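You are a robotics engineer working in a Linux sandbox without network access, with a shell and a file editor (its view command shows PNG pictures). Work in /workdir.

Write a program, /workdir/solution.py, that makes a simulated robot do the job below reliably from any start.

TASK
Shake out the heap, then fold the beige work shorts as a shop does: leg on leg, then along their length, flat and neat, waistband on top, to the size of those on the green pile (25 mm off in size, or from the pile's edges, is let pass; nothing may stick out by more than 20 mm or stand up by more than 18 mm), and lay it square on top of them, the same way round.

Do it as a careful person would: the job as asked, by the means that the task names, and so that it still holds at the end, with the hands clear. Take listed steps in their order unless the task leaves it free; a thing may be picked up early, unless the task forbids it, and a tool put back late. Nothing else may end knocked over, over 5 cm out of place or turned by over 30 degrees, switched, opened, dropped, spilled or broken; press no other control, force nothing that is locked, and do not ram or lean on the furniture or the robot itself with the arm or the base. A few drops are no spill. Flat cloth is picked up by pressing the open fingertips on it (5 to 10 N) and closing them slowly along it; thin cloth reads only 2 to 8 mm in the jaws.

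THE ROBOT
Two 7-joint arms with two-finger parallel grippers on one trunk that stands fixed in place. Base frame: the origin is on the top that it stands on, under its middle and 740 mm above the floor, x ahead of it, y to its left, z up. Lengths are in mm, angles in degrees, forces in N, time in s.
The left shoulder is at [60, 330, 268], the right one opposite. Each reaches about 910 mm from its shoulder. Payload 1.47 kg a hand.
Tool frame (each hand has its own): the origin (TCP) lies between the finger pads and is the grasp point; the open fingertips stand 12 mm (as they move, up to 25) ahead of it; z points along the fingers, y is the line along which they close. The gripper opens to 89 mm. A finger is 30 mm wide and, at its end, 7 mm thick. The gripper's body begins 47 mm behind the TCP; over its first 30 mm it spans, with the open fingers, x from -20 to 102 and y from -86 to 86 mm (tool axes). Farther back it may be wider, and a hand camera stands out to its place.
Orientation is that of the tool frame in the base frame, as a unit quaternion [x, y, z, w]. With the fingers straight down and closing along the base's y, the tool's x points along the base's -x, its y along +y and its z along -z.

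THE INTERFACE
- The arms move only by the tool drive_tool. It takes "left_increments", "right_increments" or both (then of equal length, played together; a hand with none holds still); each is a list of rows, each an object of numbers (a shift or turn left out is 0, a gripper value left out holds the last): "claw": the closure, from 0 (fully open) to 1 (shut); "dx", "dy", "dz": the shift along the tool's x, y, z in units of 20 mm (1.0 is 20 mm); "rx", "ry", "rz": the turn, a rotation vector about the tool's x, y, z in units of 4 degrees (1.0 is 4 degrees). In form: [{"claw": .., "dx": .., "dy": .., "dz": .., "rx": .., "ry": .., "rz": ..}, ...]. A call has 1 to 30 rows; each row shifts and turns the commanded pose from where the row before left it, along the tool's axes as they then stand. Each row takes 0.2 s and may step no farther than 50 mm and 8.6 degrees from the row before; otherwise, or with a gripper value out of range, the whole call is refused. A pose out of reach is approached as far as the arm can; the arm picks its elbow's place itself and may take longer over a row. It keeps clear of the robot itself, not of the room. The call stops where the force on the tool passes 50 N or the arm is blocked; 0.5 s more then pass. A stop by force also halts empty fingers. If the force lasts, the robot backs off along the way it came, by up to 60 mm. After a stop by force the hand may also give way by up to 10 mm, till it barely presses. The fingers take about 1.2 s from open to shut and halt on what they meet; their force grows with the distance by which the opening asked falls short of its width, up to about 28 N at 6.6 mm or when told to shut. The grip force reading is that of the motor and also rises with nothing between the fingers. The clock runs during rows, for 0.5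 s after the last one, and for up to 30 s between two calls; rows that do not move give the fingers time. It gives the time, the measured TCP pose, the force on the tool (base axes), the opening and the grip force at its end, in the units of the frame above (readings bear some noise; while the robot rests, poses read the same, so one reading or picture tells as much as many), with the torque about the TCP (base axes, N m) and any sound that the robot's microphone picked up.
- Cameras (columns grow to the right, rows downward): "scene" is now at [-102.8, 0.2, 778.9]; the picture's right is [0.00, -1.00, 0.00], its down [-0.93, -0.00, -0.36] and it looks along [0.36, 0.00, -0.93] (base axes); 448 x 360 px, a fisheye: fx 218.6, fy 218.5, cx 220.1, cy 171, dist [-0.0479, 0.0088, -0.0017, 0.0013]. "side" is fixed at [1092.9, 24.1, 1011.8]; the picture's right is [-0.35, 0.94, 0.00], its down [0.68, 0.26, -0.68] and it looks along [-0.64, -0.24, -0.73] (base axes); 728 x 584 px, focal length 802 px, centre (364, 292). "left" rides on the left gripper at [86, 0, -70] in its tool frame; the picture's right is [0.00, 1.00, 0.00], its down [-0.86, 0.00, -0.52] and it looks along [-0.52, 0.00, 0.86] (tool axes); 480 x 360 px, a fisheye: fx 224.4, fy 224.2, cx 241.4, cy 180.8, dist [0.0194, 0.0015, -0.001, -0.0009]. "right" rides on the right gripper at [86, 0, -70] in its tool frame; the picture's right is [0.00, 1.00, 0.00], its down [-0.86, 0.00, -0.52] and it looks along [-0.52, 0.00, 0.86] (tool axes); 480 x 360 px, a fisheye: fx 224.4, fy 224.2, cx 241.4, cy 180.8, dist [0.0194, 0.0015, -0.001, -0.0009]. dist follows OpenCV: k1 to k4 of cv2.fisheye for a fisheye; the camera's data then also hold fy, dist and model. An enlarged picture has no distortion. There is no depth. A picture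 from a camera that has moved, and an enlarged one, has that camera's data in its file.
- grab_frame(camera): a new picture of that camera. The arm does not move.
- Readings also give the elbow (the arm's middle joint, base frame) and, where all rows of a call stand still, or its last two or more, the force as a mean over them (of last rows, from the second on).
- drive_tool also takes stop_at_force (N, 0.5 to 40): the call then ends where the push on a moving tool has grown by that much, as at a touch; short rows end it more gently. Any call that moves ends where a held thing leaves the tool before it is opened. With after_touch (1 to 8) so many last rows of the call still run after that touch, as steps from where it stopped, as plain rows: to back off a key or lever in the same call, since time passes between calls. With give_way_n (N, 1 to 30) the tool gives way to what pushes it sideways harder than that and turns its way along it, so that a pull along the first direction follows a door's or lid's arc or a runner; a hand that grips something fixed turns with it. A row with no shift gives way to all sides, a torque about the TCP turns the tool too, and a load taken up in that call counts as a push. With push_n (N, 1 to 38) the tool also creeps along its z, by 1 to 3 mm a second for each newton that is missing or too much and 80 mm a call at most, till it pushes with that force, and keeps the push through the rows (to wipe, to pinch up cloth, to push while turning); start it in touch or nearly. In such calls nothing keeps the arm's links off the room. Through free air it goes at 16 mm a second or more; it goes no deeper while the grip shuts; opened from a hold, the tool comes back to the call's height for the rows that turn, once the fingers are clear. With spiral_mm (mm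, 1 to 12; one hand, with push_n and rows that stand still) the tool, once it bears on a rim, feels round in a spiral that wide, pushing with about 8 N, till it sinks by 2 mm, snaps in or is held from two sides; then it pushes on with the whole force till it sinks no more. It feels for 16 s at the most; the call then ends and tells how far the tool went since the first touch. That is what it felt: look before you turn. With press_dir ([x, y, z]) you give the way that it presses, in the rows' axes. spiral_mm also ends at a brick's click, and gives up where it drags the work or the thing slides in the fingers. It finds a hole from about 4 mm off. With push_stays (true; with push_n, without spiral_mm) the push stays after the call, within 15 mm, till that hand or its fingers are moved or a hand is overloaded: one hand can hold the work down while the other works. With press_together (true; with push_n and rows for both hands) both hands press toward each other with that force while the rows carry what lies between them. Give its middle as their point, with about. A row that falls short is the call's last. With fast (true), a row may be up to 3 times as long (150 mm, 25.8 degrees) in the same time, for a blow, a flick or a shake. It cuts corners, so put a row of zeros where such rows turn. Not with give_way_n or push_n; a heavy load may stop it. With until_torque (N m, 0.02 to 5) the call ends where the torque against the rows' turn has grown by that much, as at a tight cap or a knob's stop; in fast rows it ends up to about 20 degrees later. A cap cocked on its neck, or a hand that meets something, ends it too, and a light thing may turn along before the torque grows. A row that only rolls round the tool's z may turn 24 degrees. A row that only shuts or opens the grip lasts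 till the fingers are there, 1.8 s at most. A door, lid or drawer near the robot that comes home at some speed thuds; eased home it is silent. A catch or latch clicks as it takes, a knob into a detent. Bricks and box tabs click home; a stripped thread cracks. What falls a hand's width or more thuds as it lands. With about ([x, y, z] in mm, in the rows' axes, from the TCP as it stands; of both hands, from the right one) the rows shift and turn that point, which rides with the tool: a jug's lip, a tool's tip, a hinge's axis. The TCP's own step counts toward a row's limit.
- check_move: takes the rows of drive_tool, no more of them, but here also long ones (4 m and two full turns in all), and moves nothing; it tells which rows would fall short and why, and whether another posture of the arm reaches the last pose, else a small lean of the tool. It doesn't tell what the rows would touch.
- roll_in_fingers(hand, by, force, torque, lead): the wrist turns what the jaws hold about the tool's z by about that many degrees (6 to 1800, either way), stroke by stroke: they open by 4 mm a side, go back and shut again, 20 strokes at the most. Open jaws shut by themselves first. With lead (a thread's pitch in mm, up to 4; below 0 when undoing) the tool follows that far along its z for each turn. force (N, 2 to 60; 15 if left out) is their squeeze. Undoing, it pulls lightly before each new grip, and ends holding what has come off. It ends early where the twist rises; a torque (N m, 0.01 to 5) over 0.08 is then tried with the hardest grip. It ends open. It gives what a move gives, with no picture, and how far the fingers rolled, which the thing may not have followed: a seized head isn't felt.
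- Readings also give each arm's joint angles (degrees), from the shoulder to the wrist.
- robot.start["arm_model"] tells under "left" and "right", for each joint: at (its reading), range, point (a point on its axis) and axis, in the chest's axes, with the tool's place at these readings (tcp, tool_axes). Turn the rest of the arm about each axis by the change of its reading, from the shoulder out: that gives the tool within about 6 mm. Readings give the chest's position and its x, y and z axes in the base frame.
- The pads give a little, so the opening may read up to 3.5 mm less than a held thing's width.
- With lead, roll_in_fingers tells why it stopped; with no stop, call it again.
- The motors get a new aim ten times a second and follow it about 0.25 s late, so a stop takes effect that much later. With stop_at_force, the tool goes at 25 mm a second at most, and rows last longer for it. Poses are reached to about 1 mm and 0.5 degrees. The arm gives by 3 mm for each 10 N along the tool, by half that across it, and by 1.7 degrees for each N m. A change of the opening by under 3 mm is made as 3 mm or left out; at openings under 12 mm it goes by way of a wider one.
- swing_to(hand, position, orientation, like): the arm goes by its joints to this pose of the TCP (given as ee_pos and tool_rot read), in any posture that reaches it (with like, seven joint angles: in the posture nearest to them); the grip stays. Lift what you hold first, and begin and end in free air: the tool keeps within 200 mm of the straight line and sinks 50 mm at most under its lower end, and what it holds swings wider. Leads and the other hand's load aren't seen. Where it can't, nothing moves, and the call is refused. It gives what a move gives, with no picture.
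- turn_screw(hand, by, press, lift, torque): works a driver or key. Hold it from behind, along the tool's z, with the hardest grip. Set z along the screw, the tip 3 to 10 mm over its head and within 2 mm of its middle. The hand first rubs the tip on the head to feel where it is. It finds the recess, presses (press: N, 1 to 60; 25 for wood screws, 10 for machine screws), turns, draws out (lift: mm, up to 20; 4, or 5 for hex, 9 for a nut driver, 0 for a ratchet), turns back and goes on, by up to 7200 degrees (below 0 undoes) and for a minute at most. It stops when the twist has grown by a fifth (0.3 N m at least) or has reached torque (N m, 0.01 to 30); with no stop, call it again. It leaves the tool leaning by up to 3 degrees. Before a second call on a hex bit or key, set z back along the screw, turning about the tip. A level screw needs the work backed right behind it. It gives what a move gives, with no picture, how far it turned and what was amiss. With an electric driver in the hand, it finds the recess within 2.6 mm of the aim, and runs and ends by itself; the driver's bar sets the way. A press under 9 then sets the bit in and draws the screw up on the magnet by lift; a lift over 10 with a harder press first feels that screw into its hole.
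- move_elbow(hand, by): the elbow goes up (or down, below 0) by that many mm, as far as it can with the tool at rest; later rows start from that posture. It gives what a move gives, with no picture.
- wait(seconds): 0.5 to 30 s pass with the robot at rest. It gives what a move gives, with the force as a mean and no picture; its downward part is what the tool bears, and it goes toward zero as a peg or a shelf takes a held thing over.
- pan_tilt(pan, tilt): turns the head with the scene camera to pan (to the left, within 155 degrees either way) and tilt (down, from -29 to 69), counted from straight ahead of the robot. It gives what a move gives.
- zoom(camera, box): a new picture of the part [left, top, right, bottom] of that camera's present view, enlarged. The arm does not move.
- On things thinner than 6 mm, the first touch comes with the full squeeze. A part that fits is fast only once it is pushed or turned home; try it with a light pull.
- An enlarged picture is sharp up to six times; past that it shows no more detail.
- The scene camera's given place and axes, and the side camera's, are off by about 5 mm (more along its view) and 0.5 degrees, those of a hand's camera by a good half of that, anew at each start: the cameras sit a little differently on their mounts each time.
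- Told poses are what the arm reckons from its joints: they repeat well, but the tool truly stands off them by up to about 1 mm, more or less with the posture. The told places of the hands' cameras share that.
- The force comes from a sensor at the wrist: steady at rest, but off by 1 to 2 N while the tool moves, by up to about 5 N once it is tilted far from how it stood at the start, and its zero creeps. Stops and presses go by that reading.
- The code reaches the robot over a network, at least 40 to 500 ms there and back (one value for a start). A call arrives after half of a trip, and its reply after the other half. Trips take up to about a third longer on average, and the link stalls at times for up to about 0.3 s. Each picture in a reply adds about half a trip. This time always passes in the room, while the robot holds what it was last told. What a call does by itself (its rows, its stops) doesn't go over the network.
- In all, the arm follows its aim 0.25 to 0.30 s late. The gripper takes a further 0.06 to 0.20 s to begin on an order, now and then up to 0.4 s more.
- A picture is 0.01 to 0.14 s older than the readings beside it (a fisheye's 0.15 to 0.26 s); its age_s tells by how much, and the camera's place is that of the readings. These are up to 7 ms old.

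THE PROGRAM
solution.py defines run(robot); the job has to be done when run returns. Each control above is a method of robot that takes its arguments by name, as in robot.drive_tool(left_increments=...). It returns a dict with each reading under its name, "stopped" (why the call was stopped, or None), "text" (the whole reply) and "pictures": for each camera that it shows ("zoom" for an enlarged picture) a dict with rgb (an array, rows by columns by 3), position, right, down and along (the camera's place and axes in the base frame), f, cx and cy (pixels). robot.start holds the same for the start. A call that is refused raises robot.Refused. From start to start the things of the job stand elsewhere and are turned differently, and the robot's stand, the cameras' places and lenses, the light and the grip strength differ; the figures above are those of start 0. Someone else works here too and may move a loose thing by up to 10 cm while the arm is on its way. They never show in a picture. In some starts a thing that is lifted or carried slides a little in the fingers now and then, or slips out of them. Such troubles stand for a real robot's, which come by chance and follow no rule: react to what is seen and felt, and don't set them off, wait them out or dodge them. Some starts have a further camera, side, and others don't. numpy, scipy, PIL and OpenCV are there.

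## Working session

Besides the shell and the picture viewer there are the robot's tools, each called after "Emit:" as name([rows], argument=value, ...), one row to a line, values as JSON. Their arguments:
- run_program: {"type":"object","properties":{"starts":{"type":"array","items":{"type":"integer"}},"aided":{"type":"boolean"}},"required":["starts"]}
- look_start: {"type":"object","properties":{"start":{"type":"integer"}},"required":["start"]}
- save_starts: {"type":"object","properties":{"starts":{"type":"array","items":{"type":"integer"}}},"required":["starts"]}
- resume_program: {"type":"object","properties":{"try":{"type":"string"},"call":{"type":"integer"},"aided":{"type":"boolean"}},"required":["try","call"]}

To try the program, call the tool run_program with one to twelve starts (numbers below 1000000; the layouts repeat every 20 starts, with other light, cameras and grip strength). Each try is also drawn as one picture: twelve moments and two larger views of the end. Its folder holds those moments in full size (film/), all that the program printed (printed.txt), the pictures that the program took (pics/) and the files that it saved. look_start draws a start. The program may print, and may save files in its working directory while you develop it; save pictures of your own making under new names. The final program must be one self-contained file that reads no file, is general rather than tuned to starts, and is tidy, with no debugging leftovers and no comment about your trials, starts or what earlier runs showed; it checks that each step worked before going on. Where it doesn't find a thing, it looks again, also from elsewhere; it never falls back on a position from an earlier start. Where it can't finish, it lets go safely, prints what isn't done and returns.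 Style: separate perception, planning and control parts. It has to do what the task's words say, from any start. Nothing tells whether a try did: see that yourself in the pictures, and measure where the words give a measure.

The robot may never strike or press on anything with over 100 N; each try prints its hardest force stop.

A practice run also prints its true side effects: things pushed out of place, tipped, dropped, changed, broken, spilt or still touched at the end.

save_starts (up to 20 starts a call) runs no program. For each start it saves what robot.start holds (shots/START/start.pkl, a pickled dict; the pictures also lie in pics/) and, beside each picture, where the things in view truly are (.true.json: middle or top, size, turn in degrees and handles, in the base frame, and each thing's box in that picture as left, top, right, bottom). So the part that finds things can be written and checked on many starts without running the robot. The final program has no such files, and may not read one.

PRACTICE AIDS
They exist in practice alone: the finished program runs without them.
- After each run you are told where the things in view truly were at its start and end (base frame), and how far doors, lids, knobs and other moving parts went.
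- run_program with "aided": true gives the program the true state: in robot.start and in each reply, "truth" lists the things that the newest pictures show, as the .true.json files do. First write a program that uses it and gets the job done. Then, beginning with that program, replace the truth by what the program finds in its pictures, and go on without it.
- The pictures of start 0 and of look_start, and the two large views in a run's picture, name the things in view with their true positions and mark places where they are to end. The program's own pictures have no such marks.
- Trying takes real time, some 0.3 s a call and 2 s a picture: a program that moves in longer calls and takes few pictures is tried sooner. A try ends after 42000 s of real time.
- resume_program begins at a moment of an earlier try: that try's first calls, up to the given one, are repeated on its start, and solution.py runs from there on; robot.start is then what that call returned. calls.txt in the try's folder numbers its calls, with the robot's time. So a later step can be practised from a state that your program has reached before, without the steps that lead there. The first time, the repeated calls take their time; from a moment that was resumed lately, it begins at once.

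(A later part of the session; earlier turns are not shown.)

```bash
cd /workdir/dev; cat d_job.py
```

```text
# ---------------------------------------------------------------- planning

PARK = {'left': pose((330, 470), 400, 0), 'right': pose((250, -335), 850, 0, (70, 0))}
LOOKOUTS = [(445, -100), (445, 100), (480, -200), (450, 350)]
SIDE = {'left': 1, 'right': -1}
TOUCH_Z, HOVER_Z = 40., 180.
Bite = namedtuple('Bite', 'opening inset sweep tilt thickness', defaults=(0., 0., 1.))
NIP, SCOOP, PLEAT, TUFT = Bite(32., 11.), Bite(32., 10., 10., 5.), Bite(36., 24.), Bite(36., 48.)
SECOND_BITES = {NIP: SCOOP, SCOOP: PLEAT}
BAND_TURNS = (-90, 100)
FOLD_GRIP, FOLD_DEPTH = 224., 34.
SHORT, ONWARD = 8., 6.
VEER, AHEAD, MIDDLE = 13., 4., 122.
TENSION, LEAN_COST = 6., 1.
FETCH = 'drag'  # debug


def natural_yaw(hand, xy):
    return bearing(np.asarray(xy) - BASE[hand])


def viewpoint(place):
    """Where a hand's camera has this place in the middle of its picture."""
    return pose(np.asarray(place) - [110, 0], 490, 0, (15, 0))


class Grip:
    """A hand's pinch of a spot on the outline, with the jaws closing along the way into the cloth."""

    def __init__(self, hand, spot, bite=NIP, facing=None, level=0.):
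        self.hand, self.spot, self.bite, self.level = hand, spot, bite, level
        natural = natural_yaw(hand, spot.tip)
        self.yaw = near_angle(near_angle(bearing(spot.inward) + 90, natural if facing is None else facing, 180), natural)

    @property
    def xy(self):
        return self.spot.tip + self.bite.inset * self.spot.inward

    def above(self, z):
        lean = self.bite.tilt * self.spot.inward
        return reach(self.hand, self.xy - (z - 28) * np.radians(lean), z + self.level, self.yaw, lean)

    def approach(self):
        """From where the hand looks at the spot, clear of the other arm's shoulder, down to the cloth."""
        away = self.xy - BASE[other(self.hand)]
        aside = unit(away) * max(0, 250 - np.linalg.norm(away))
        return [self.above(HOVER_Z) + np.r_[aside, 0, 0, 0, 0], self.above(85), self.above(TOUCH_Z)]


def band_grip(hand, corner):
    """The grip on an end of the waistband with the hand's camera facing along the band, so that the band's way stays known."""
    return Grip(hand, corner, NIP, bearing(corner.band))


def fetching_path(grip, heap):
    """Drags a corner out of the heap to where the other hand gets at it well."""
    goal = np.array([300, -20 + 50 * SIDE[grip.hand]])
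    yaw = grip.yaw + near_angle(bearing(heap - goal) - bearing(grip.spot.inward), 0)
    return [grip.above(80), reach(grip.hand, goal - 30 * unit(goal - grip.xy), 80, yaw), reach(grip.hand, goal, TOUCH_Z, yaw)]


def trail_path(hand, start, edge, pile, band_turn):
    """Up till the shorts hang from this hand, and down along the table with the waistband turned that far from the way."""
    far, left = min(edge - 120, 520), pile.frame.origin[1]
    first, last = np.array({'left': ((far, -270), (290, min(left - 60, 210))), 'right': ((far, left - 100), (380, -345))}[hand])
    high = np.array([420, -80])
    yaw = near_angle(bearing(last - first) - band_turn * SIDE[hand], natural_yaw(hand, high))
    return [reach(hand, (start[:2] + high) / 2, max(400, start[2]), start[3]),
            reach(hand, high, 720, yaw, (25, -25 * SIDE[hand])), reach(hand, first, 700, yaw),
            *[reach(hand, first + share * (last - first), z, yaw) for share, z in ((.3, 500), (.65, 260), (1, 45))]]


def far_end_merit(corner, holder, scene):
    """How much a corner of the trailed shorts looks like the other end of the waistband that this hand pose holds."""
    offset, stitches = corner.tip - holder[:2], min(corner.stitches, 30)
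    sideways = left_of(unit(scene.points.mean(0) - holder[:2]))
    unexpected = offset @ sideways * np.sign(heading(holder[3]) @ sideways) < 20
    astray = max(0, abs(np.linalg.norm(offset) - 320) - 40)
    return stitches / 2 - (30 - stitches) * unexpected - max(0, corner.angle - 105) - astray / 2


class Spread:
    """The poses of both hands while they hold the shorts by the ends of the waistband."""

    def __init__(self, edge, pile):
        self.middle = min(-15, pile.frame.origin[1] - 305)
        waist_x = max(edge - 475, 60 + np.sqrt(max(0, 210 ** 2 - (158 + self.middle) ** 2)))
        self.hang = [(420, 560)]
        self.shake = [(490, 500), (410, 570)] * 2 + self.hang
        self.draw = [(edge + 60, 520), (edge + 50, 90), (400, 60), (waist_x, 42)]
        self.preview = self.ways(self.hang + self.shake[:1] + self.draw + [(waist_x + 10, 110)], WAIST - 20)

    def ways(self, points, span):
        return {hand: [reach(hand, (x, self.middle + side * span / 2), z, -110 * side) for x, z in points]
                for hand, side in SIDE.items()}


def turning_path(grip, frame, gap):
    """Over the frame's middle line, as a page is turned; the cloth below the hand begins `gap` off that line."""
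    along, across = frame.local(grip.xy)
    turn = near_angle(-2 * (bearing(grip.spot.inward) - frame.angle - 90), 0)
    width = -across - gap
    stations = [(-.55, .58), (0, .9), (0, .88), (.55, .52), (.85, .2), (1, 0)]
    path = []
    for i, (out, up) in enumerate(stations, 1):
        place = frame.place(along + ONWARD * i / 6, out * width + (-gap if i < 3 else gap - SHORT))
        path.append(reach(grip.hand, place, TOUCH_Z + up * (width - 15), grip.yaw + turn * i / 6))
    return path


def cross_fold_grips(lay, halved):
    """Grips on both edges of the halved shorts; the left one reaches round the edges of both legs."""
    edges = {hand: lay.frame.edge_spot(halved.rim, FOLD_GRIP, side) for hand, side in SIDE.items()}
    lower_leg = lay.frame.edge_spot(lay.scene.rim, FOLD_GRIP, 1)
    opening = np.clip((lower_leg.tip - edges['left'].tip) @ lower_leg.inward, 0, 25) + FOLD_DEPTH + 7
    both_legs = Bite(opening, inset=opening / 2 - 7, sweep=opening / 2 - 2, tilt=10., thickness=4.)
    return [Grip('right', edges['right'], SCOOP), Grip('left', edges['left'], both_legs)]


def carrying_lean(hand, pile):
    """The hands lean apart while they carry the halved shorts."""
    return {'left': -25, 'right': 6}[hand] * pile.frame.axes[1]


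def lifting_path(grip, frame, pile):
    place = frame.place(FOLD_GRIP + 10, frame.local(grip.xy)[1] - grip.bite.sweep * SIDE[grip.hand])
    return [reach(grip.hand, place, z, frame.angle, carrying_lean(grip.hand, pile) * share) for z, share in ((100, .5), (350, 1))]


def laying_path(hand, pile, span):
    """The hanging legs touch the pile first and are drawn onto it; the waist's part comes down on top of them."""
    stations = [(40, 1, 345), (40, 1, 270), (60, 1, 225), (FOLD_GRIP - 30, .1, 100), (FOLD_GRIP + AHEAD, 0, 72)]
    return [reach(hand, pile.frame.place(along, MIDDLE + VEER * share + SIDE[hand] * span / 2), z, pile.frame.angle,
                  carrying_lean(hand, pile)) for along, share, z in stations]


def patting_rows(frame, packet):
    """Rows of pats with the left fingertips over the top layer, to and fro, from the fold to the waistband."""
    near, right, far, _ = packet.extent
    rows = []
    for i, along in enumerate(np.linspace(far - 15, near + 22, 9)):
        width = np.interp(along, (near, far - 50), (160, 245))
        places = [frame.place(along, right + across) for across in np.linspace(22, width, 6 if i < 3 else 5 if i < 6 else 4)]
        rows.append([reach('left', xy, PILE_TOP + z, frame.angle) for xy in places[::(-1) ** i] for z in (64, 28, 28, 28, 64)])
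    return rows


# ---------------------------------------------------------------- the job

class Job:
    def __init__(self, robot):
        self.robot, self.arms = robot, Arms(robot)
        self.pile = self.edge = None
        self.anchor = None      # the hand that holds what is taken for an end of the waistband
        self.turns = []         # the turns of the waistband that are still to be tried with that hold
        self.ends = {}          # where the hands last let go of ends of the waistband
        self.tried = []         # corners that were no good since the shorts last moved
        self.spreads = 0        # how often the shorts were spread since they last hung from one hand

    # Looking

    def park(self, hand):
        if hand not in self.arms.holding and np.linalg.norm(self.arms.pose(hand) - PARK[hand]) > 10:
            self.arms.begin(hand, [PARK[hand]])

    def enlarge(self, hand, box):
        return self.robot.zoom(camera=hand, box=box)['pictures']['zoom']

    def look(self, hand, places, kind):
        """Looks down on these places in turn, till what is sought is in sight. Gives it and the wide picture."""
        self.park(other(hand))
        for place in places:
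            self.arms.begin(hand, [viewpoint(place)])
            self.arms.jaws({hand: 80})
            wide = self.robot.grab_frame(camera=hand)['pictures'][hand]
            try:
                return kind([wide] + [self.enlarge(hand, box) for box in tiles(wide, kind([wide]).points)]), wide
            except Setback as setback:
                missing = setback
        raise missing

    def survey(self):
        hand = 'left' if 'right' in self.arms.holding else 'right'
        scene, wide = self.look(hand, LOOKOUTS, Scene)
        self.edge = self.edge or scene.edge
        held = [self.arms.tip(hand) for hand in self.arms.holding]
        scene.corners = [corner for corner in scene.corners if corner.tip[0] < self.edge - 5
                         and all(np.linalg.norm(corner.tip - xy) > 150 for xy in held)]
        for corner in scene.corners:
            corner.examine(self.enlarge(hand, box_round(wide, corner.tip + 30 * corner.inward, 65)))
        note(self, scene, 'survey')
        return scene

    def find_pile(self, green):
        places = ([green.mean(0)] if len(green) else []) + [(450, 450), (450, 200)]
        self.pile, _ = self.look('left', places, Pile)
        log('pile', self.pile.frame.origin, self.pile.frame.angle, self.pile.extent)

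    def look_at_packet(self):
        packet, _ = self.look('left', [self.pile.points.mean(0), *LOOKOUTS], partial(Packet, self.pile))
        note(self, packet, 'packet')
        log('errors near right far left strayed', packet.errors, packet.misfit)
        return packet

    def confirm(self, grip):
        """Looks at the spot from straight above, and moves the grip to where the spot is now."""
        wide, spot = self.robot.grab_frame(camera=grip.hand)['pictures'][grip.hand], grip.spot
        scene = Scene([wide, self.enlarge(grip.hand, box_round(wide, spot.tip, 70))], 10 + grip.level)
        alike = [corner.tip for corner in scene.corners if isinstance(spot, Corner) and corner.inward @ spot.inward > .7]
        for places, most in ((alike, 25), (scene.rim, 20)):
            place = min(places, key=lambda xy: np.linalg.norm(xy - spot.tip), default=np.inf)
            if np.linalg.norm(place - spot.tip) < most:
                log('confirm', grip.hand, spot.tip, place - spot.tip, most)
                spot.tip = place
                return
        raise Setback('the shorts are not where they were')

    # Taking hold and letting go

    def take(self, grips, later):
        """Takes these grips, in postures that suit the waypoints that follow; a pinch that gets too little is tried again."""
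        arms, ways = self.arms, {grip.hand: grip.approach() + later[grip.hand] for grip in grips}
        if len(grips) == 2:
            arms.begin_both(ways)
        else:
            self.park(other(grips[0].hand))
            arms.begin(grips[0].hand, ways[grips[0].hand])
        for last in (False, False, True):
            arms.jaws({grip.hand: 70 for grip in grips})
            for grip in grips:
                self.confirm(grip)
            arms.pinch(grips)
            grips = [grip for grip in grips if grip.hand not in arms.holding
                     or not last and arms.read(grip.hand, 'width') < grip.bite.thickness]
            if not grips:
                return
            log('MISS', [(grip.hand, grip.bite, arms.read(grip.hand, 'width')) for grip in grips])
            arms.release([grip.hand for grip in grips])
            for grip in grips:
                grip.bite = SECOND_BITES.get(grip.bite, grip.bite)
            arms.move({grip.hand: grip.approach()[:1] for grip in grips})
        raise Setback('the cloth does not come up between the fingers')

    def let_go(self, hands=HANDS, z=SWING_Z):
        if self.anchor in hands:
            self.anchor = None
        self.arms.release(hands)
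        self.arms.rise(hands, z)
        self.arms.stretched = set()

    def stretch(self, direction, force):
        """Moves the left hand away from the right one till the cloth between them is taut. Gives their distance."""
        self.arms.move({'left': [self.arms.pose('left') + np.r_[200 * direction, 0, 0, 0, 0]]}, step=10, stop_at_force=force)
        return self.arms.span()

    def recover(self, keep=True):
        """After a setback one hand at most keeps its hold, and draws the shorts out on the table."""
        arms = self.arms
        with suppress(Setback):
            arms.check_hold()
        holders = sorted(arms.holding, key=lambda hand: hand != self.anchor)[:keep]
        if busy := (arms.holding | set(arms.below(HANDS, HOVER_Z + 40))) - set(holders):
            self.let_go(sorted(busy))
        arms.stretched = set()
        for hand in holders:
            self.trail(hand)
            if hand != self.anchor:
                self.let_go([hand])

    # Shaking out

    def trail(self, hand):
        """Lifts and shakes the shorts with one hand, then lays them down behind it."""
        arms, turn = self.arms, self.turns.pop(0) if self.turns else BAND_TURNS[1]
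        ways = trail_path(hand, arms.pose(hand), self.edge, self.pile, turn)
        self.tried, self.ends, self.spreads = [], {}, 0
        log('trail', hand, turn)
        self.park(other(hand))
        arms.move({hand: ways[:1]})
        arms.make_room(hand, ways[1:], 25)
        arms.move({hand: ways[1:2]})
        arms.move({hand: [ways[1] - [0, 0, 70, 0, 0, 0], ways[1]] * 2}, step=100, fast=True)
        arms.move({hand: ways[2:3]})
        arms.call('wait', seconds=.5)
        arms.move({hand: ways[3:]}, room=10)

    def fresh_corners(self, scene):
        """The corners that lie off the pile and have not been tried."""
        return [corner for corner in scene.corners if self.pile.beyond(corner.tip) > 15
                and all(np.linalg.norm(corner.tip - xy) > 25 for xy in self.tried)]

    def ease(self, grip):
        """How well a hand gets at its grip, with the other hand parked."""
        parked = self.arms.chains[other(grip.hand)].best_posture([PARK[other(grip.hand)]])[0]
        room = self.arms.foresee(grip.hand, grip.approach(), parked)[1]
        return min(room, 35) - LEAN_COST * np.linalg.norm(grip.above(TOUCH_Z)[4:])

    def was_end(self, corner):
        return any(np.linalg.norm(corner.tip - xy) < 50 for xy in self.ends.values())

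    def take_one_end(self, scene):
        """Takes the corner that is most like an end of the waistband, or fetches it for the hand of that side."""
        for corner in sorted(self.fresh_corners(scene), key=lambda corner: -corner.merit() - 20 * self.was_end(corner)):
            self.tried.append(corner.tip)
            own, helper = band_grip(corner.hand(), corner), Grip(other(corner.hand()), corner)
            log('first', own.hand, own.xy, own.yaw, bearing(corner.inward), self.ease(own), self.ease(helper))
            if self.ease(own) > 5:
                self.turns = list(BAND_TURNS[::-1] if self.spreads else BAND_TURNS)
                self.take([own], {own.hand: trail_path(own.hand, own.above(TOUCH_Z), self.edge, self.pile, self.turns[0])})
                self.anchor = own.hand
                return self.trail(own.hand)
            if self.ease(helper) > -10:
                return self.fetch(helper, scene)
        self.tried = []
        self.pull_out(scene, 0)

    def fetch(self, grip, scene):
        if FETCH == 'trail':  # debug
            grip, self.turns = band_grip(grip.hand, grip.spot), [90]  # debug
            self.take([grip], {grip.hand: trail_path(grip.hand, grip.above(TOUCH_Z), self.edge, self.pile, 90)})  # debug
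            self.trail(grip.hand)  # debug
            self.ends = {grip.hand: self.arms.tip(grip.hand)}  # debug
            return self.let_go([grip.hand])  # debug
        ways = {grip.hand: fetching_path(grip, scene.points.mean(0))}
        self.take([grip], ways)
        self.arms.move(ways, step=30)
        self.tried, self.ends = [], {grip.hand: self.arms.tip(grip.hand)}
        self.let_go([grip.hand])

    def pull_out(self, scene, level):
        """Takes the shorts by a tuft well inside their outline, and trails them over the table."""
        hand = 'left' if scene.points[:, 1].mean() > 0 else 'right'
        grip = Grip(hand, scene.thick_spot(self.pile.frame.place(0, 150) if level else (350, 0)), TUFT, level=level)
        log('pull_out', hand, grip.xy)
        self.turns = []
        self.take([grip], {hand: trail_path(hand, grip.above(TOUCH_Z), self.edge, self.pile, BAND_TURNS[1])})
        self.trail(hand)
        self.let_go([hand])

    def take_other_end(self, scene):
        """Takes the waistband's free end if the trailed shorts show it, and spreads them."""
        hand, holder = other(self.anchor), self.arms.pose(self.anchor)
        merit = partial(far_end_merit, holder=holder, scene=scene)
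        corner = max(self.fresh_corners(scene), key=merit, default=None)
        log('far ends', np.array([merit(corner) for corner in scene.corners]))
        if corner is None or merit(corner) < -18:
            if self.turns:
                return self.trail(self.anchor)
            self.tried = [holder[:2]]
            return self.let_go([self.anchor])
        corner.band_runs_to(holder[:2])
        grip = band_grip(hand, corner)
        log('second', grip.hand, grip.xy, grip.yaw, corner.hand())
        self.take([grip], {hand: [grip.above(200), *Spread(self.edge, self.pile).preview[hand]]})
        self.spread()

    def take_both_ends(self, lay):
        self.take([band_grip(hand, lay.corners[hand]) for hand in HANDS[::-1]], Spread(self.edge, self.pile).preview)
        self.anchor, self.turns = 'right', list(BAND_TURNS[::-1])
        self.spread()

    def spread(self):
        """With an end of the waistband in each hand: stretches the band, shakes, and draws the shorts onto the table."""
        arms, spread = self.arms, Spread(self.edge, self.pile)
        arms.move({hand: [reach(hand, arms.tip(hand), 200, arms.pose(hand)[3])] for hand in HANDS})
        arms.move(spread.ways(spread.hang, np.clip(arms.span(), 295, 320)))
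        for hand in HANDS:
            arms.make_room(hand, spread.preview[hand], 15)
        span = self.stretch(heading(90), TENSION) - 3
        log('span', span)
        if not WAIST - 55 < span < WAIST + 20:
            raise Setback('the hands do not hold the ends of the waistband')
        arms.move(spread.ways(spread.hang, span - 10))
        arms.move(spread.ways(spread.shake, span - 10), step=120, fast=True)
        arms.move(spread.ways(spread.draw, span), step=35)
        self.ends, self.tried, self.spreads = {hand: arms.tip(hand) for hand in HANDS}, [], self.spreads + 1
        self.let_go()

    def shake_out(self):
        """One step toward shorts that lie flat. Gives their lay once they do."""
        scene = self.survey()
        if self.pile is None:
            self.find_pile(GRID[largest(scene.colours['green'])])
        if self.anchor in self.arms.holding:
            return self.take_other_end(scene)
        if np.mean(self.pile.beyond(scene.points) < 0) > .25:
            return self.pull_out(self.look_at_packet(), PILE_TOP + 15)
        if len(self.ends) == 2 and len(scene.corners) > 1:
            lay = Lay(scene, self.ends)
            if lay.is_flat():
                return lay
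            if lay.shows_both_ends() and self.spreads < 3:
                return self.take_both_ends(lay)
        return self.take_one_end(scene)

    # Folding

    def fold_leg_on_leg(self, lay):
        """Turns the right half over onto the left one. Gives the halved shorts as they then lie."""
        frame = lay.frame
        along = min(420, frame.local(np.array([self.edge - 30, frame.origin[1] - 270]))[0])
        grips = [Grip('right', frame.edge_spot(lay.scene.rim, along, -1)), Grip('left', lay.corners['right'])]
        ways = {grip.hand: turning_path(grip, frame, {'left': 0, 'right': 25}[grip.hand]) for grip in grips}
        log('F1')
        self.arms.stretched = {'right'}
        self.take(grips, ways)
        self.anchor, self.turns, self.ends = 'left', list(BAND_TURNS), {}
        self.arms.move(ways, step=30)
        self.let_go()
        self.find_pile(self.pile.points)
        halved, _ = self.look('right', [frame.place(210, 150), *LOOKOUTS], partial(Scene, level=18))
        note(self, halved, 'half')
        if lay.halving_error(halved) > 35:
            raise Setback('the legs do not lie on each other')
        return halved

    def fold_onto_pile(self, lay, halved):
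        """Lifts the halved shorts by both ends of the second fold and draws the two hanging parts onto the pile."""
        arms, pile, grips = self.arms, self.pile, cross_fold_grips(lay, halved)
        lift = {grip.hand: lifting_path(grip, lay.frame, pile) for grip in grips}
        log('F2', [grip.spot.tip for grip in grips])
        arms.stretched = {'right'}
        self.take(grips, {hand: lift[hand] + laying_path(hand, pile, 200) for hand in HANDS})
        arms.move(lift, step=30)
        span = self.stretch(lay.frame.axes[1], 2.5) - 4
        log('span', span)
        ways = {hand: laying_path(hand, pile, span) for hand in HANDS}
        arms.move({hand: way[:1] for hand, way in ways.items()}, step=30)
        arms.move({hand: way[1:] for hand, way in ways.items()}, step=25)
        self.let_go(z=220)

    def pat_flat(self, packet):
        rows = patting_rows(self.pile.frame, packet)
        self.arms.begin('left', [rows[0][0] + [0, 0, 100, 0, 0, 0], rows[0][-2], rows[-1][1]])
        self.arms.jaws({'left': 20})
        for row in rows:
            self.arms.move({'left': row[:1]})
            for first in range(0, len(row), 15):
                try:
                    self.arms.move({'left': row[first:first + 15]})
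                except Setback:
                    log('HARD PAT')
                    self.arms.rise(['left'])
            if row is rows[2] or row is rows[5]: peek(self)  # debug
        self.arms.rise(['left'], 220)

    def checked_packet(self, most):
        packet = self.look_at_packet()
        if packet.misfit > most:
            raise Setback(f'the folded shorts are {packet.misfit:.0f} mm off the edges or the size of the pile')
        return packet

    def fold(self, lay):
        self.fold_onto_pile(lay, self.fold_leg_on_leg(lay))
        self.pat_flat(self.checked_packet(28))
        self.checked_packet(23)

    def work(self, steps=40):
        """Gives what went wrong last, or None once the job is done."""
        trouble, setbacks = 'the shorts do not come to lie flat', 0
        for _ in range(steps):
            try:
                if setbacks:
                    self.recover(keep=setbacks < 3)
                if lay := self.shake_out():
                    return self.fold(lay)
                setbacks = 0
            except Setback as setback:
                log('SETBACK', setback)
                trouble, setbacks = str(setback), setbacks + 1
        return trouble

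    def clear_away(self):
        self.anchor = None
        for step in (self.recover, partial(self.recover, keep=False), *(partial(self.park, hand) for hand in HANDS)):
            with suppress(Setback):
                step()


def run(robot):
    job = Job(robot)
    trouble = job.work()
    job.clear_away()
    if trouble:
        print(f'Not done: the shorts do not lie folded on the pile; {trouble}.')
```

```bash
cd /workdir/dev; cat z_debug.py x_exp.py mk.sh mock.py; cat ../tmp/t_tee.py; cat ../tmp/k5.py; cat ../tmp/t_conf.py; cat ../tmp/pic.py; cat v.py e.py
```

```text
import time, pickle, os
T0=time.time(); LOG=open('log.txt','w'); np.set_printoptions(precision=1,suppress=True,linewidth=250)
START=int(os.getcwd().split('start')[-1]) if 'start' in os.getcwd() else 0
BUDGET=[650]
def log(*a): print(*a,file=LOG,flush=True)
class Out(BaseException): pass
_call=Arms.call
def call(self,name,**k):
    try: st=_call(self,name,**k)
    except Refusal as e: log('REFUSED',name,k.get('hand'),np.round(k.get('position',0)),np.round(k.get('like',0)),e); raise
    log('t=%.1f r=%.0f %s'%(self.state['clock'],time.time()-T0,name[:5]),*['%s%s F%s w%.1f g%.0f m%.0f'%(h[0].upper(),np.round(self.pose(h)).astype(int).tolist(),self.read(h,'contact_force'),self.read(h,'width'),self.read(h,'grasp_force'),self.chains[h].room(self.read(h,'joint angles'))) for h in HANDS],(st or '')[:100],'|',*[self.read(h,'joint angles').round().astype(int).tolist() for h in HANDS],'gap %.0f'%gap(*[self.chains[h].body(self.read(h,'joint angles')) for h in HANDS]))
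    return st
Arms.call=call
def truth(rep,name='beige'):
    t=[t for t in rep.get('truth',[]) or [] if name in t['name']]
    return max(t,key=lambda k:k['centre'][2]) if t else None
LAST={}
def _enlarge(self,hand,box):
    rep=self.robot.zoom(camera=hand,box=box)
    for n in ('beige','green'):
        if truth(rep,n): LAST[n]=truth(rep,n)
    return rep['pictures']['zoom']
Job.enlarge=_enlarge
def brief(t):
    if t: log('   own',np.array(t['own_corners']).astype(int).tolist(),'neck',t['neck'],'open',t['lies_open'],'top',t['top_z'],'corners',np.array(t['corners']).astype(int).tolist())
    return t
NS=[0]
def keep(view,info=None):
    NS[0]+=1; cv2.imwrite('view%02d.png'%NS[0],np.clip(view,0,255).astype(np.uint8)[::-1,::-1,::-1]); pickle.dump(info,open('view%02d.pkl'%NS[0],'wb'))
def note(job,sc,tag):
    t=LAST.pop('beige',None); p=job.pile
    keep(sc.view,dict(t=t,V=tag,edge=job.edge,green=LAST.get('green'),pile=p and p.rim,frame=p and (p.frame.origin,p.frame.angle),corners=[dict(c.__dict__) for c in sc.corners]))
    def lab(c):
        if not t: return ''
        d=np.linalg.norm(np.array(t['own_corners'])[:,:2]-c.tip,axis=1); return 'hhAB'[d.argmin()] if d.min()<26 else '-'
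    log('VIEW',NS[0],tag,'t=%.0f'%job.arms.state['clock'],*(['%s%s w%.0f a%.0f'%(lab(c),c.tip.round().astype(int),c.stitches,c.angle) for c in sc.corners] if tag=='survey' else [])); brief(t)
    if tag=='survey' and job.arms.state['clock']>BUDGET[0]: raise Out()
def peek(job,box=None):
    brief(truth(job.robot.zoom(camera='scene',box=box) if box else job.robot.grab_frame(camera='left')))
_run=run
def run(robot):
    if 'arm_model' not in robot.start: robot.start['arm_model']=pickle.load(open('/workdir/shots/3/start.pkl','rb'))['arm_model']
    vary()
    try: _run(robot)
    except Out: log('OUT OF BUDGET')
def vary():
    global FETCH,LEAN_COST
    FETCH={22:'drag',39:'drag',41:'trail',55:'trail'}.get(START,'direct'); LEAN_COST=1 if FETCH=='direct' else 3; BUDGET[0]=450
    log('VARY',FETCH)
#!/bin/bash
cd /workdir/dev; cat a_head.py b_see.py c_arms.py d_job.py z_debug.py ${1:-x_exp.py} > ../solution.py; python3 -m pyflakes ../solution.py 2>/dev/null | head; python3 -c "import ast;ast.parse(open('../solution.py').read())"
import sys,pickle,copy,types
src=''.join(open('/workdir/dev/'+f).read() for f in ('a_head.py','b_see.py','c_arms.py','d_job.py')); exec(src)
np.set_printoptions(precision=0,suppress=True,linewidth=220)
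S=pickle.load(open('/workdir/shots/3/start.pkl','rb'))
log=lambda *a:(print("   ",*a) if a[0] in ("make_room","refused","pair_room") else None); brief=note=peek=lambda *a:None
class Mock:
    class Refused(Exception): pass
    def __init__(s):
        s.ch={h:Chain(h,S) for h in HANDS}; s.q={h:s.ch[h].best_posture([PARK[h]])[0] for h in HANDS}; s.start=dict(S); s.start.update(s.rep()); s.reset()
    def reset(s): s.worst={h:(999,None) for h in HANDS}; s.miss=(0,None); s.gap=(999,None)
    def rep(s,st=None):
        r=dict(stopped=st,clock=0)
        for h in HANDS:
            t,R,_,_=s.ch[h].forward(s.q[h]); r.update({h+'_ee_pos':t,h+'_tool_rot':Rot.from_matrix(R).as_quat(),h+'_joint angles':s.q[h],h+'_width':4.5,h+'_grasp_force':28,h+'_contact_force':[0,0,0]})
        return r
    def note(s):
        b={h:s.ch[h].body(s.q[h]) for h in HANDS}; T=[s.ch[h].forward(s.q[h])[0].round().tolist() for h in HANDS]
        g=min(cdist(b['left'][0],b['right'][0]).min()-100,cdist(b['left'][1],b['right'][0]).min()-55,cdist(b['left'][0],b['right'][1]).min()-55,cdist(b['left'][1],b['right'][1]).min()-15)
        if g<s.gap[0]: s.gap=(round(g),T)
        for h,t in zip(HANDS,T):
            r=s.ch[h].room(s.q[h])
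            if r<s.worst[h][0]: s.worst[h]=(round(r),t,s.q[h].round().astype(int).tolist())
    def swing_to(s,hand,position,orientation,like):
        if hand in s.job.arms.holding: print('    swing holding',hand,np.round(position),(np.array(like)-s.q[hand]).round())
        s.q[hand]=np.array(like); s.note(); return s.rep()
    def wait(s,**k): return s.rep()
    def zoom(s,**k): return s.rep()
    def grab_frame(s,**k): return s.rep()
    def drive_tool(s,**k):
        cur={h:list(s.ch[h].forward(s.q[h])[:2]) for h in HANDS}; hs=[h for h in HANDS if h+'_increments' in k]
        for i in range(len(k[hs[0]+'_increments'])):
            for h in hs:
                r=k[h+'_increments'][i]; d=np.array([r.get(n,0) for n in ('dx','dy','dz')])*20; w=np.array([r.get(n,0) for n in ('rx','ry','rz')])*4
                f=3 if k.get('fast') else 1; assert np.linalg.norm(d)<=50*f and np.linalg.norm(w)<=8.6*f,(d,w)
                cur[h][0]=cur[h][0]+cur[h][1]@d; cur[h][1]=cur[h][1]@Rot.from_rotvec(w,degrees=True).as_matrix()
                s.q[h],m=s.ch[h].solve(s.q[h],pose_of(cur[h][0],Rot.from_matrix(cur[h][1]).as_quat(),0),12)
                if m>s.miss[0]: s.miss=(round(m),h,cur[h][0].round().tolist())
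            s.note()
            if 'stop_at_force' in k and len(hs)==1 and cur['left'][0][1]-cur['right'][0][1]>(345 if cur['left'][0][2]>450 else 200) and cur['left'][0][2]>300: return s.rep('as was asked')
        return s.rep()
    def report(s,tag): print(tag,'L',s.worst['left'] if s.worst['left'][0]<25 else s.worst['left'][0],'R',s.worst['right'] if s.worst['right'][0]<25 else s.worst['right'][0],'gap',s.gap if s.gap[0]<30 else s.gap[0],'miss',s.miss if s.miss[0]>1 else 0); s.reset()
def fake_scene(poly,E):
    m=np.zeros(GRID.shape[:2],np.uint8); cv2.fillPoly(m,[(np.array(poly)-ORIGIN)[:,::-1].astype(np.int32)],1); m=(m>0)&(GRID[...,0]<E+10)
    return types.SimpleNamespace(cloth=m,rim=outline(m),edge=E)

def corner(tip,inw,band=1):
    c=Corner.__new__(Corner); Spot.__init__(c,np.array(tip,float),heading(inw)); c.band=band*left_of(c.inward); c.stitches=12; c.angle=93; return c
def make(E,po,ang):
    r=Mock(); j=Job(r); r.job=j; j.edge=E; j.confirm=lambda g:None
    F=Frame(np.array(po,float),ang); rim=np.array([F.place(a,b) for a in (0,270) for b in (0,300)])
    j.pile=types.SimpleNamespace(frame=F,points=rim,rim=rim,extent=F.extent(rim)); return r,j
def attempt(r,tag,f):
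    try: f()
    except Setback as e: tag+=' SETBACK %s'%e
    r.report(tag)
def goto(j,hand,place): j.park(other(hand)); j.arms.begin(hand,[viewpoint(place)])
exec(open('/workdir/dev/v.py').read().split("if __name__")[0])
log=lambda *a:None
def grooves(light, frame, places, length):
    strip = ndi.uniform_filter1d(at(light, frame.origin + places @ frame.axes), length, axis=0)
    return np.minimum(np.roll(strip, 3, 1), np.roll(strip, -3, 1)) - strip
def middle_seam(scene, frame):
    light = ndi.gaussian_filter(np.log(scene.view.mean(-1) + 8), .8)
    places = np.stack(np.meshgrid(np.arange(-20., 170), np.arange(-210., 211), indexing='ij'), -1)
    found=[]
    for skew in range(-20, 21, 4):
        turned = Frame(frame.origin, frame.angle + skew)
        stem = np.roll(grooves(light, turned, places, 31), -24, 0)
        band = ndi.maximum_filter1d(grooves(light, turned, places.swapaxes(0, 1), 15).T, 5, axis=0)
        sides = ndi.maximum_filter1d(stem, 3, axis=1)
        parts=[stem, 3*(np.roll(sides, 6, 1) + np.roll(sides, -6, 1)), np.roll(band, 18, 1), np.roll(band, -18, 1)]
        score = np.min(parts, 0)[30:130,30:-30]
        k = np.unravel_index(np.argmax(score), score.shape)
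        xy=turned.place(*places[30:130,30:-30][k]); sc=score.copy(); sc[:,max(0,k[1]-25):k[1]+25]=0
        found.append((score[k], xy, skew, [round(1000*p[30:130,30:-30][k]) for p in parts],sc.max()))
    best=max(found,key=lambda f:f[0]); second=max([f[4] if np.linalg.norm(f[1]-best[1])<25 else f[0] for f in found])
    return best,second
ims=[]
for f,v in pickle.load(open('/workdir/tmp/lays_all.pkl','rb')):
    view,i=load(f); sc=scene_of(view)
    l,r=np.array(v[:2]),np.array(v[2:]); F=Frame((l+r)/2,bearing(l-r)-90)
    (s,xy,skew,parts,_),s2=middle_seam(sc,F); own=np.array(i['t']['own_corners'])[2:,:2]
    print(f[14:-4],'%.0f (next %.0f)'%(1000*s,1000*s2),parts,skew,F.local(xy).round(),'own',F.local(own).round().tolist(),i['t']['neck'])
    im=np.ascontiguousarray(view[::-1,::-1,::-1]).astype(np.uint8); cv2.circle(im,px(xy),7,(0,0,255),2); x,y=px(F.origin); im=im[max(0,y-150):y+30,x-220:x+220].copy()
    cv2.putText(im,f[14:-4]+' %.0f'%(1000*s),(4,14),0,.5,(0,255,255),1); ims.append(im)
sheet(ims,4)
exec(open('/workdir/dev/mock.py').read())
L=pickle.load(open('/workdir/tmp/lays.pkl','rb'))
def scn(cs,mean): return types.SimpleNamespace(corners=cs,points=np.array([mean],float))
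for k in map(int,sys.argv[2:]):
    E,po,ang,B,inw=L[k]; print('==',k,L[k]); FETCH=sys.argv[1]; LEAN_COST=1 if FETCH=='direct' else 3
    r,j=make(E,po,ang); a=j.arms; j.pile.beyond=lambda xy:100
    attempt(r,'look',lambda:(goto(j,'right',LOOKOUTS[0]),goto(j,'left',j.pile.points.mean(0))))
    attempt(r,'first',lambda:j.take_one_end(scn([corner(B-11*heading(inw),inw)],B+130*heading(inw+10))))
    if j.anchor is None:
        t=list(j.ends.values())[0]; print('  fetched to',t); goto(j,'right',LOOKOUTS[0])
        attempt(r,'first2',lambda:j.take_one_end(scn([corner(t,-70)],B)))
    h=j.anchor; H=a.pose(h); print('  ',h,H,a.read(h,'joint angles'))
    goto(j,other(h),LOOKOUTS[0]); A=corner((310,-50),-30,-1)
    attempt(r,'second',lambda:j.take_other_end(scn([A],[450,-50])))
    goto(j,'right',LOOKOUTS[0]); e=j.ends; c=(e['left'][1]+e['right'][1])/2; x=e['left'][0]-10
    half=[(0,186),(130,240),(440,285),(466,20),(277,0)]
    sc=fake_scene([(x+p,c+q) for p,q in half]+[(x+p,c-q) for p,q in half[::-1]],E); sc.corners=[corner((x,c-186),33),corner((x,c+186),-33,-1)]
    lay=Lay(sc,e); print('   flat',lay.is_flat(),x,c,lay.hips)
    hv=fake_scene([(x+p,c+q) for p,q in half]+[(x,c)],E)
    j.find_pile=lambda g:goto(j,'left',g.mean(0)); j.look=lambda h,pl,kind:(goto(j,h,pl[0]),(hv,0))[1]
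    pk=types.SimpleNamespace(points=j.pile.points,thick_spot=lambda n:Spot(j.pile.frame.place(0,140),j.pile.frame.axes[0]))
exec(open('/workdir/dev/v.py').read().split("if __name__")[0]); exec(open('/workdir/tmp/pic.py').read())
ims=[]
COL=dict(table=(255,0,0),beige=(150,200,230),green=(0,200,0),grey=(128,128,128),yellow=(0,255,255),wood=(0,0,200))
for R,n,h,tip in (('033_start23',56,'left',(281,-105)),('033_start55',163,'right',(433,129))):
    R='/workdir/runs/%s/pics/'%R
    P=[pic(R+'%03d_%s.png'%(n,h)),pic(R+'%03d_zoom.png'%(n+1))]
    sc=Scene(P); im=np.ascontiguousarray(sc.view[::-1,::-1,::-1]).astype(np.uint8)
    for p in sc.rim[::2]: im[px(p)[::-1]]=(0,0,255)
    cv2.circle(im,px(tip),6,(0,255,0),1); x,y=px(tip)
    cl=np.zeros_like(im)
    for k,m in sc.colours.items(): cl[m[::-1,::-1]]=COL[k]
    print(sc.edge,len(sc.points))
    ims+=[cv2.resize(i,None,fx=.6,fy=.6) for i in (im,cl)]
sheet(ims,2)
import json
def pic(f):
    d=json.load(open(f[:-3]+'json')); d['rgb']=cv2.imread(f)[...,::-1].copy()
    return d
import sys,pickle,glob; sys.path.insert(0,'/workdir/dev')
src=''.join(open('/workdir/dev/'+f).read() for f in ('a_head.py','b_see.py','c_arms.py','d_job.py')); exec(src)
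def load(f):
    view=cv2.imread(f)[::-1,::-1,::-1].astype(np.float32); return view,pickle.load(open(f[:-4]+'.pkl','rb'))
def px(xy): return (int(round(1259-(xy[1]+500))),int(round(759-(xy[0]-40))))
def sheet(ims,cols,out='/workdir/tmp/m.png'):
    H=max(i.shape[0] for i in ims);W=max(i.shape[1] for i in ims); M=np.zeros(((len(ims)+cols-1)//cols*H,cols*W,3),np.uint8)
    for k,i in enumerate(ims): M[k//cols*H:k//cols*H+i.shape[0],k%cols*W:k%cols*W+i.shape[1]]=i
    cv2.imwrite(out,M)
def scene_of(view):
    global plan_view
    plan_view=lambda *a: view
    return Scene([])
def show(f,box=(120,720,-480,330),scale=.55,extra=None):
    view,info=load(f); im=np.ascontiguousarray(view[::-1,::-1,::-1]).astype(np.uint8); lab=f.split('/')[-2][4:].replace('start','s')+' '+f[-6:-4]
    try:
        sc=scene_of(view)
        for p in sc.rim[::3]: im[px(p)[::-1]]=(0,0,255)
        if extra: lab+=extra(sc,im,info)
        else:
            for c in sc.corners: cv2.line(im,px(c.tip),px(c.tip-20*c.inward),(255,255,255),2)
        cv2.line(im,px((sc.edge,700)),px((sc.edge,-480)),(255,255,0),1)
    except Setback as e: lab+=str(e)
    if info and info.get('t'):
        for j,p in enumerate(info['t']['own_corners']): cv2.circle(im,px(p),7,(0,255,0) if j>1 else (255,0,255),2)
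        lab+=' %s o%.2f'%(info.get('V',''),info['t']['lies_open'])
    a,b=px((box[1],box[3])),px((box[0],box[2])); im=cv2.resize(im[a[1]:b[1],a[0]:b[0]],None,fx=scale,fy=scale,interpolation=cv2.INTER_AREA)
    cv2.putText(im,lab,(4,14),0,.45,(0,255,255),1); return im
if __name__=='__main__':
    cols=int(sys.argv[1]); sheet([show(f,scale=float(sys.argv[2])) for f in sys.argv[3:]],cols)
# e.py tag cols scale run... : views with that tag (last one), cropped round the pile or the lay
import sys; A=sys.argv[1:]; exec(open('/workdir/dev/v.py').read().split("if __name__")[0])
tag,cols,scale=A[0],int(A[1]),float(A[2]); ims=[]
for R in A[3:]:
    fs=[f for f in sorted(glob.glob(R+'/view*.png')) if pickle.load(open(f[:-3]+'pkl','rb'))['V']==tag.rstrip('1')]
    if not fs: continue
    f=fs[0 if tag[-1]=='1' else -1]; v,i=load(f); im=np.ascontiguousarray(v[::-1,::-1,::-1]).astype(np.uint8)
    for p in scene_of(v).rim[::2]: im[px(p)[::-1]]=(255,0,255)
    if tag.startswith('packet'):
        for p in i['pile'][::5]: cv2.circle(im,px(p),1,(0,0,255),-1)
        x,y=px((i['pile'].min(0)+i['pile'].max(0))/2); im=im[y-180:y+190,x-190:x+190]
    else:
        x,y=px((440,100)); im=im[y-280:y+290,x-210:x+210]
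    im=cv2.resize(im,None,fx=scale,fy=scale,interpolation=cv2.INTER_AREA)
    cv2.putText(im,R.split('start')[-1]+(' top %d'%i['t']['top_z'] if i['t'] else ''),(4,14),0,.5,(0,255,255),1); ims.append(im)
sheet(ims,cols)
```

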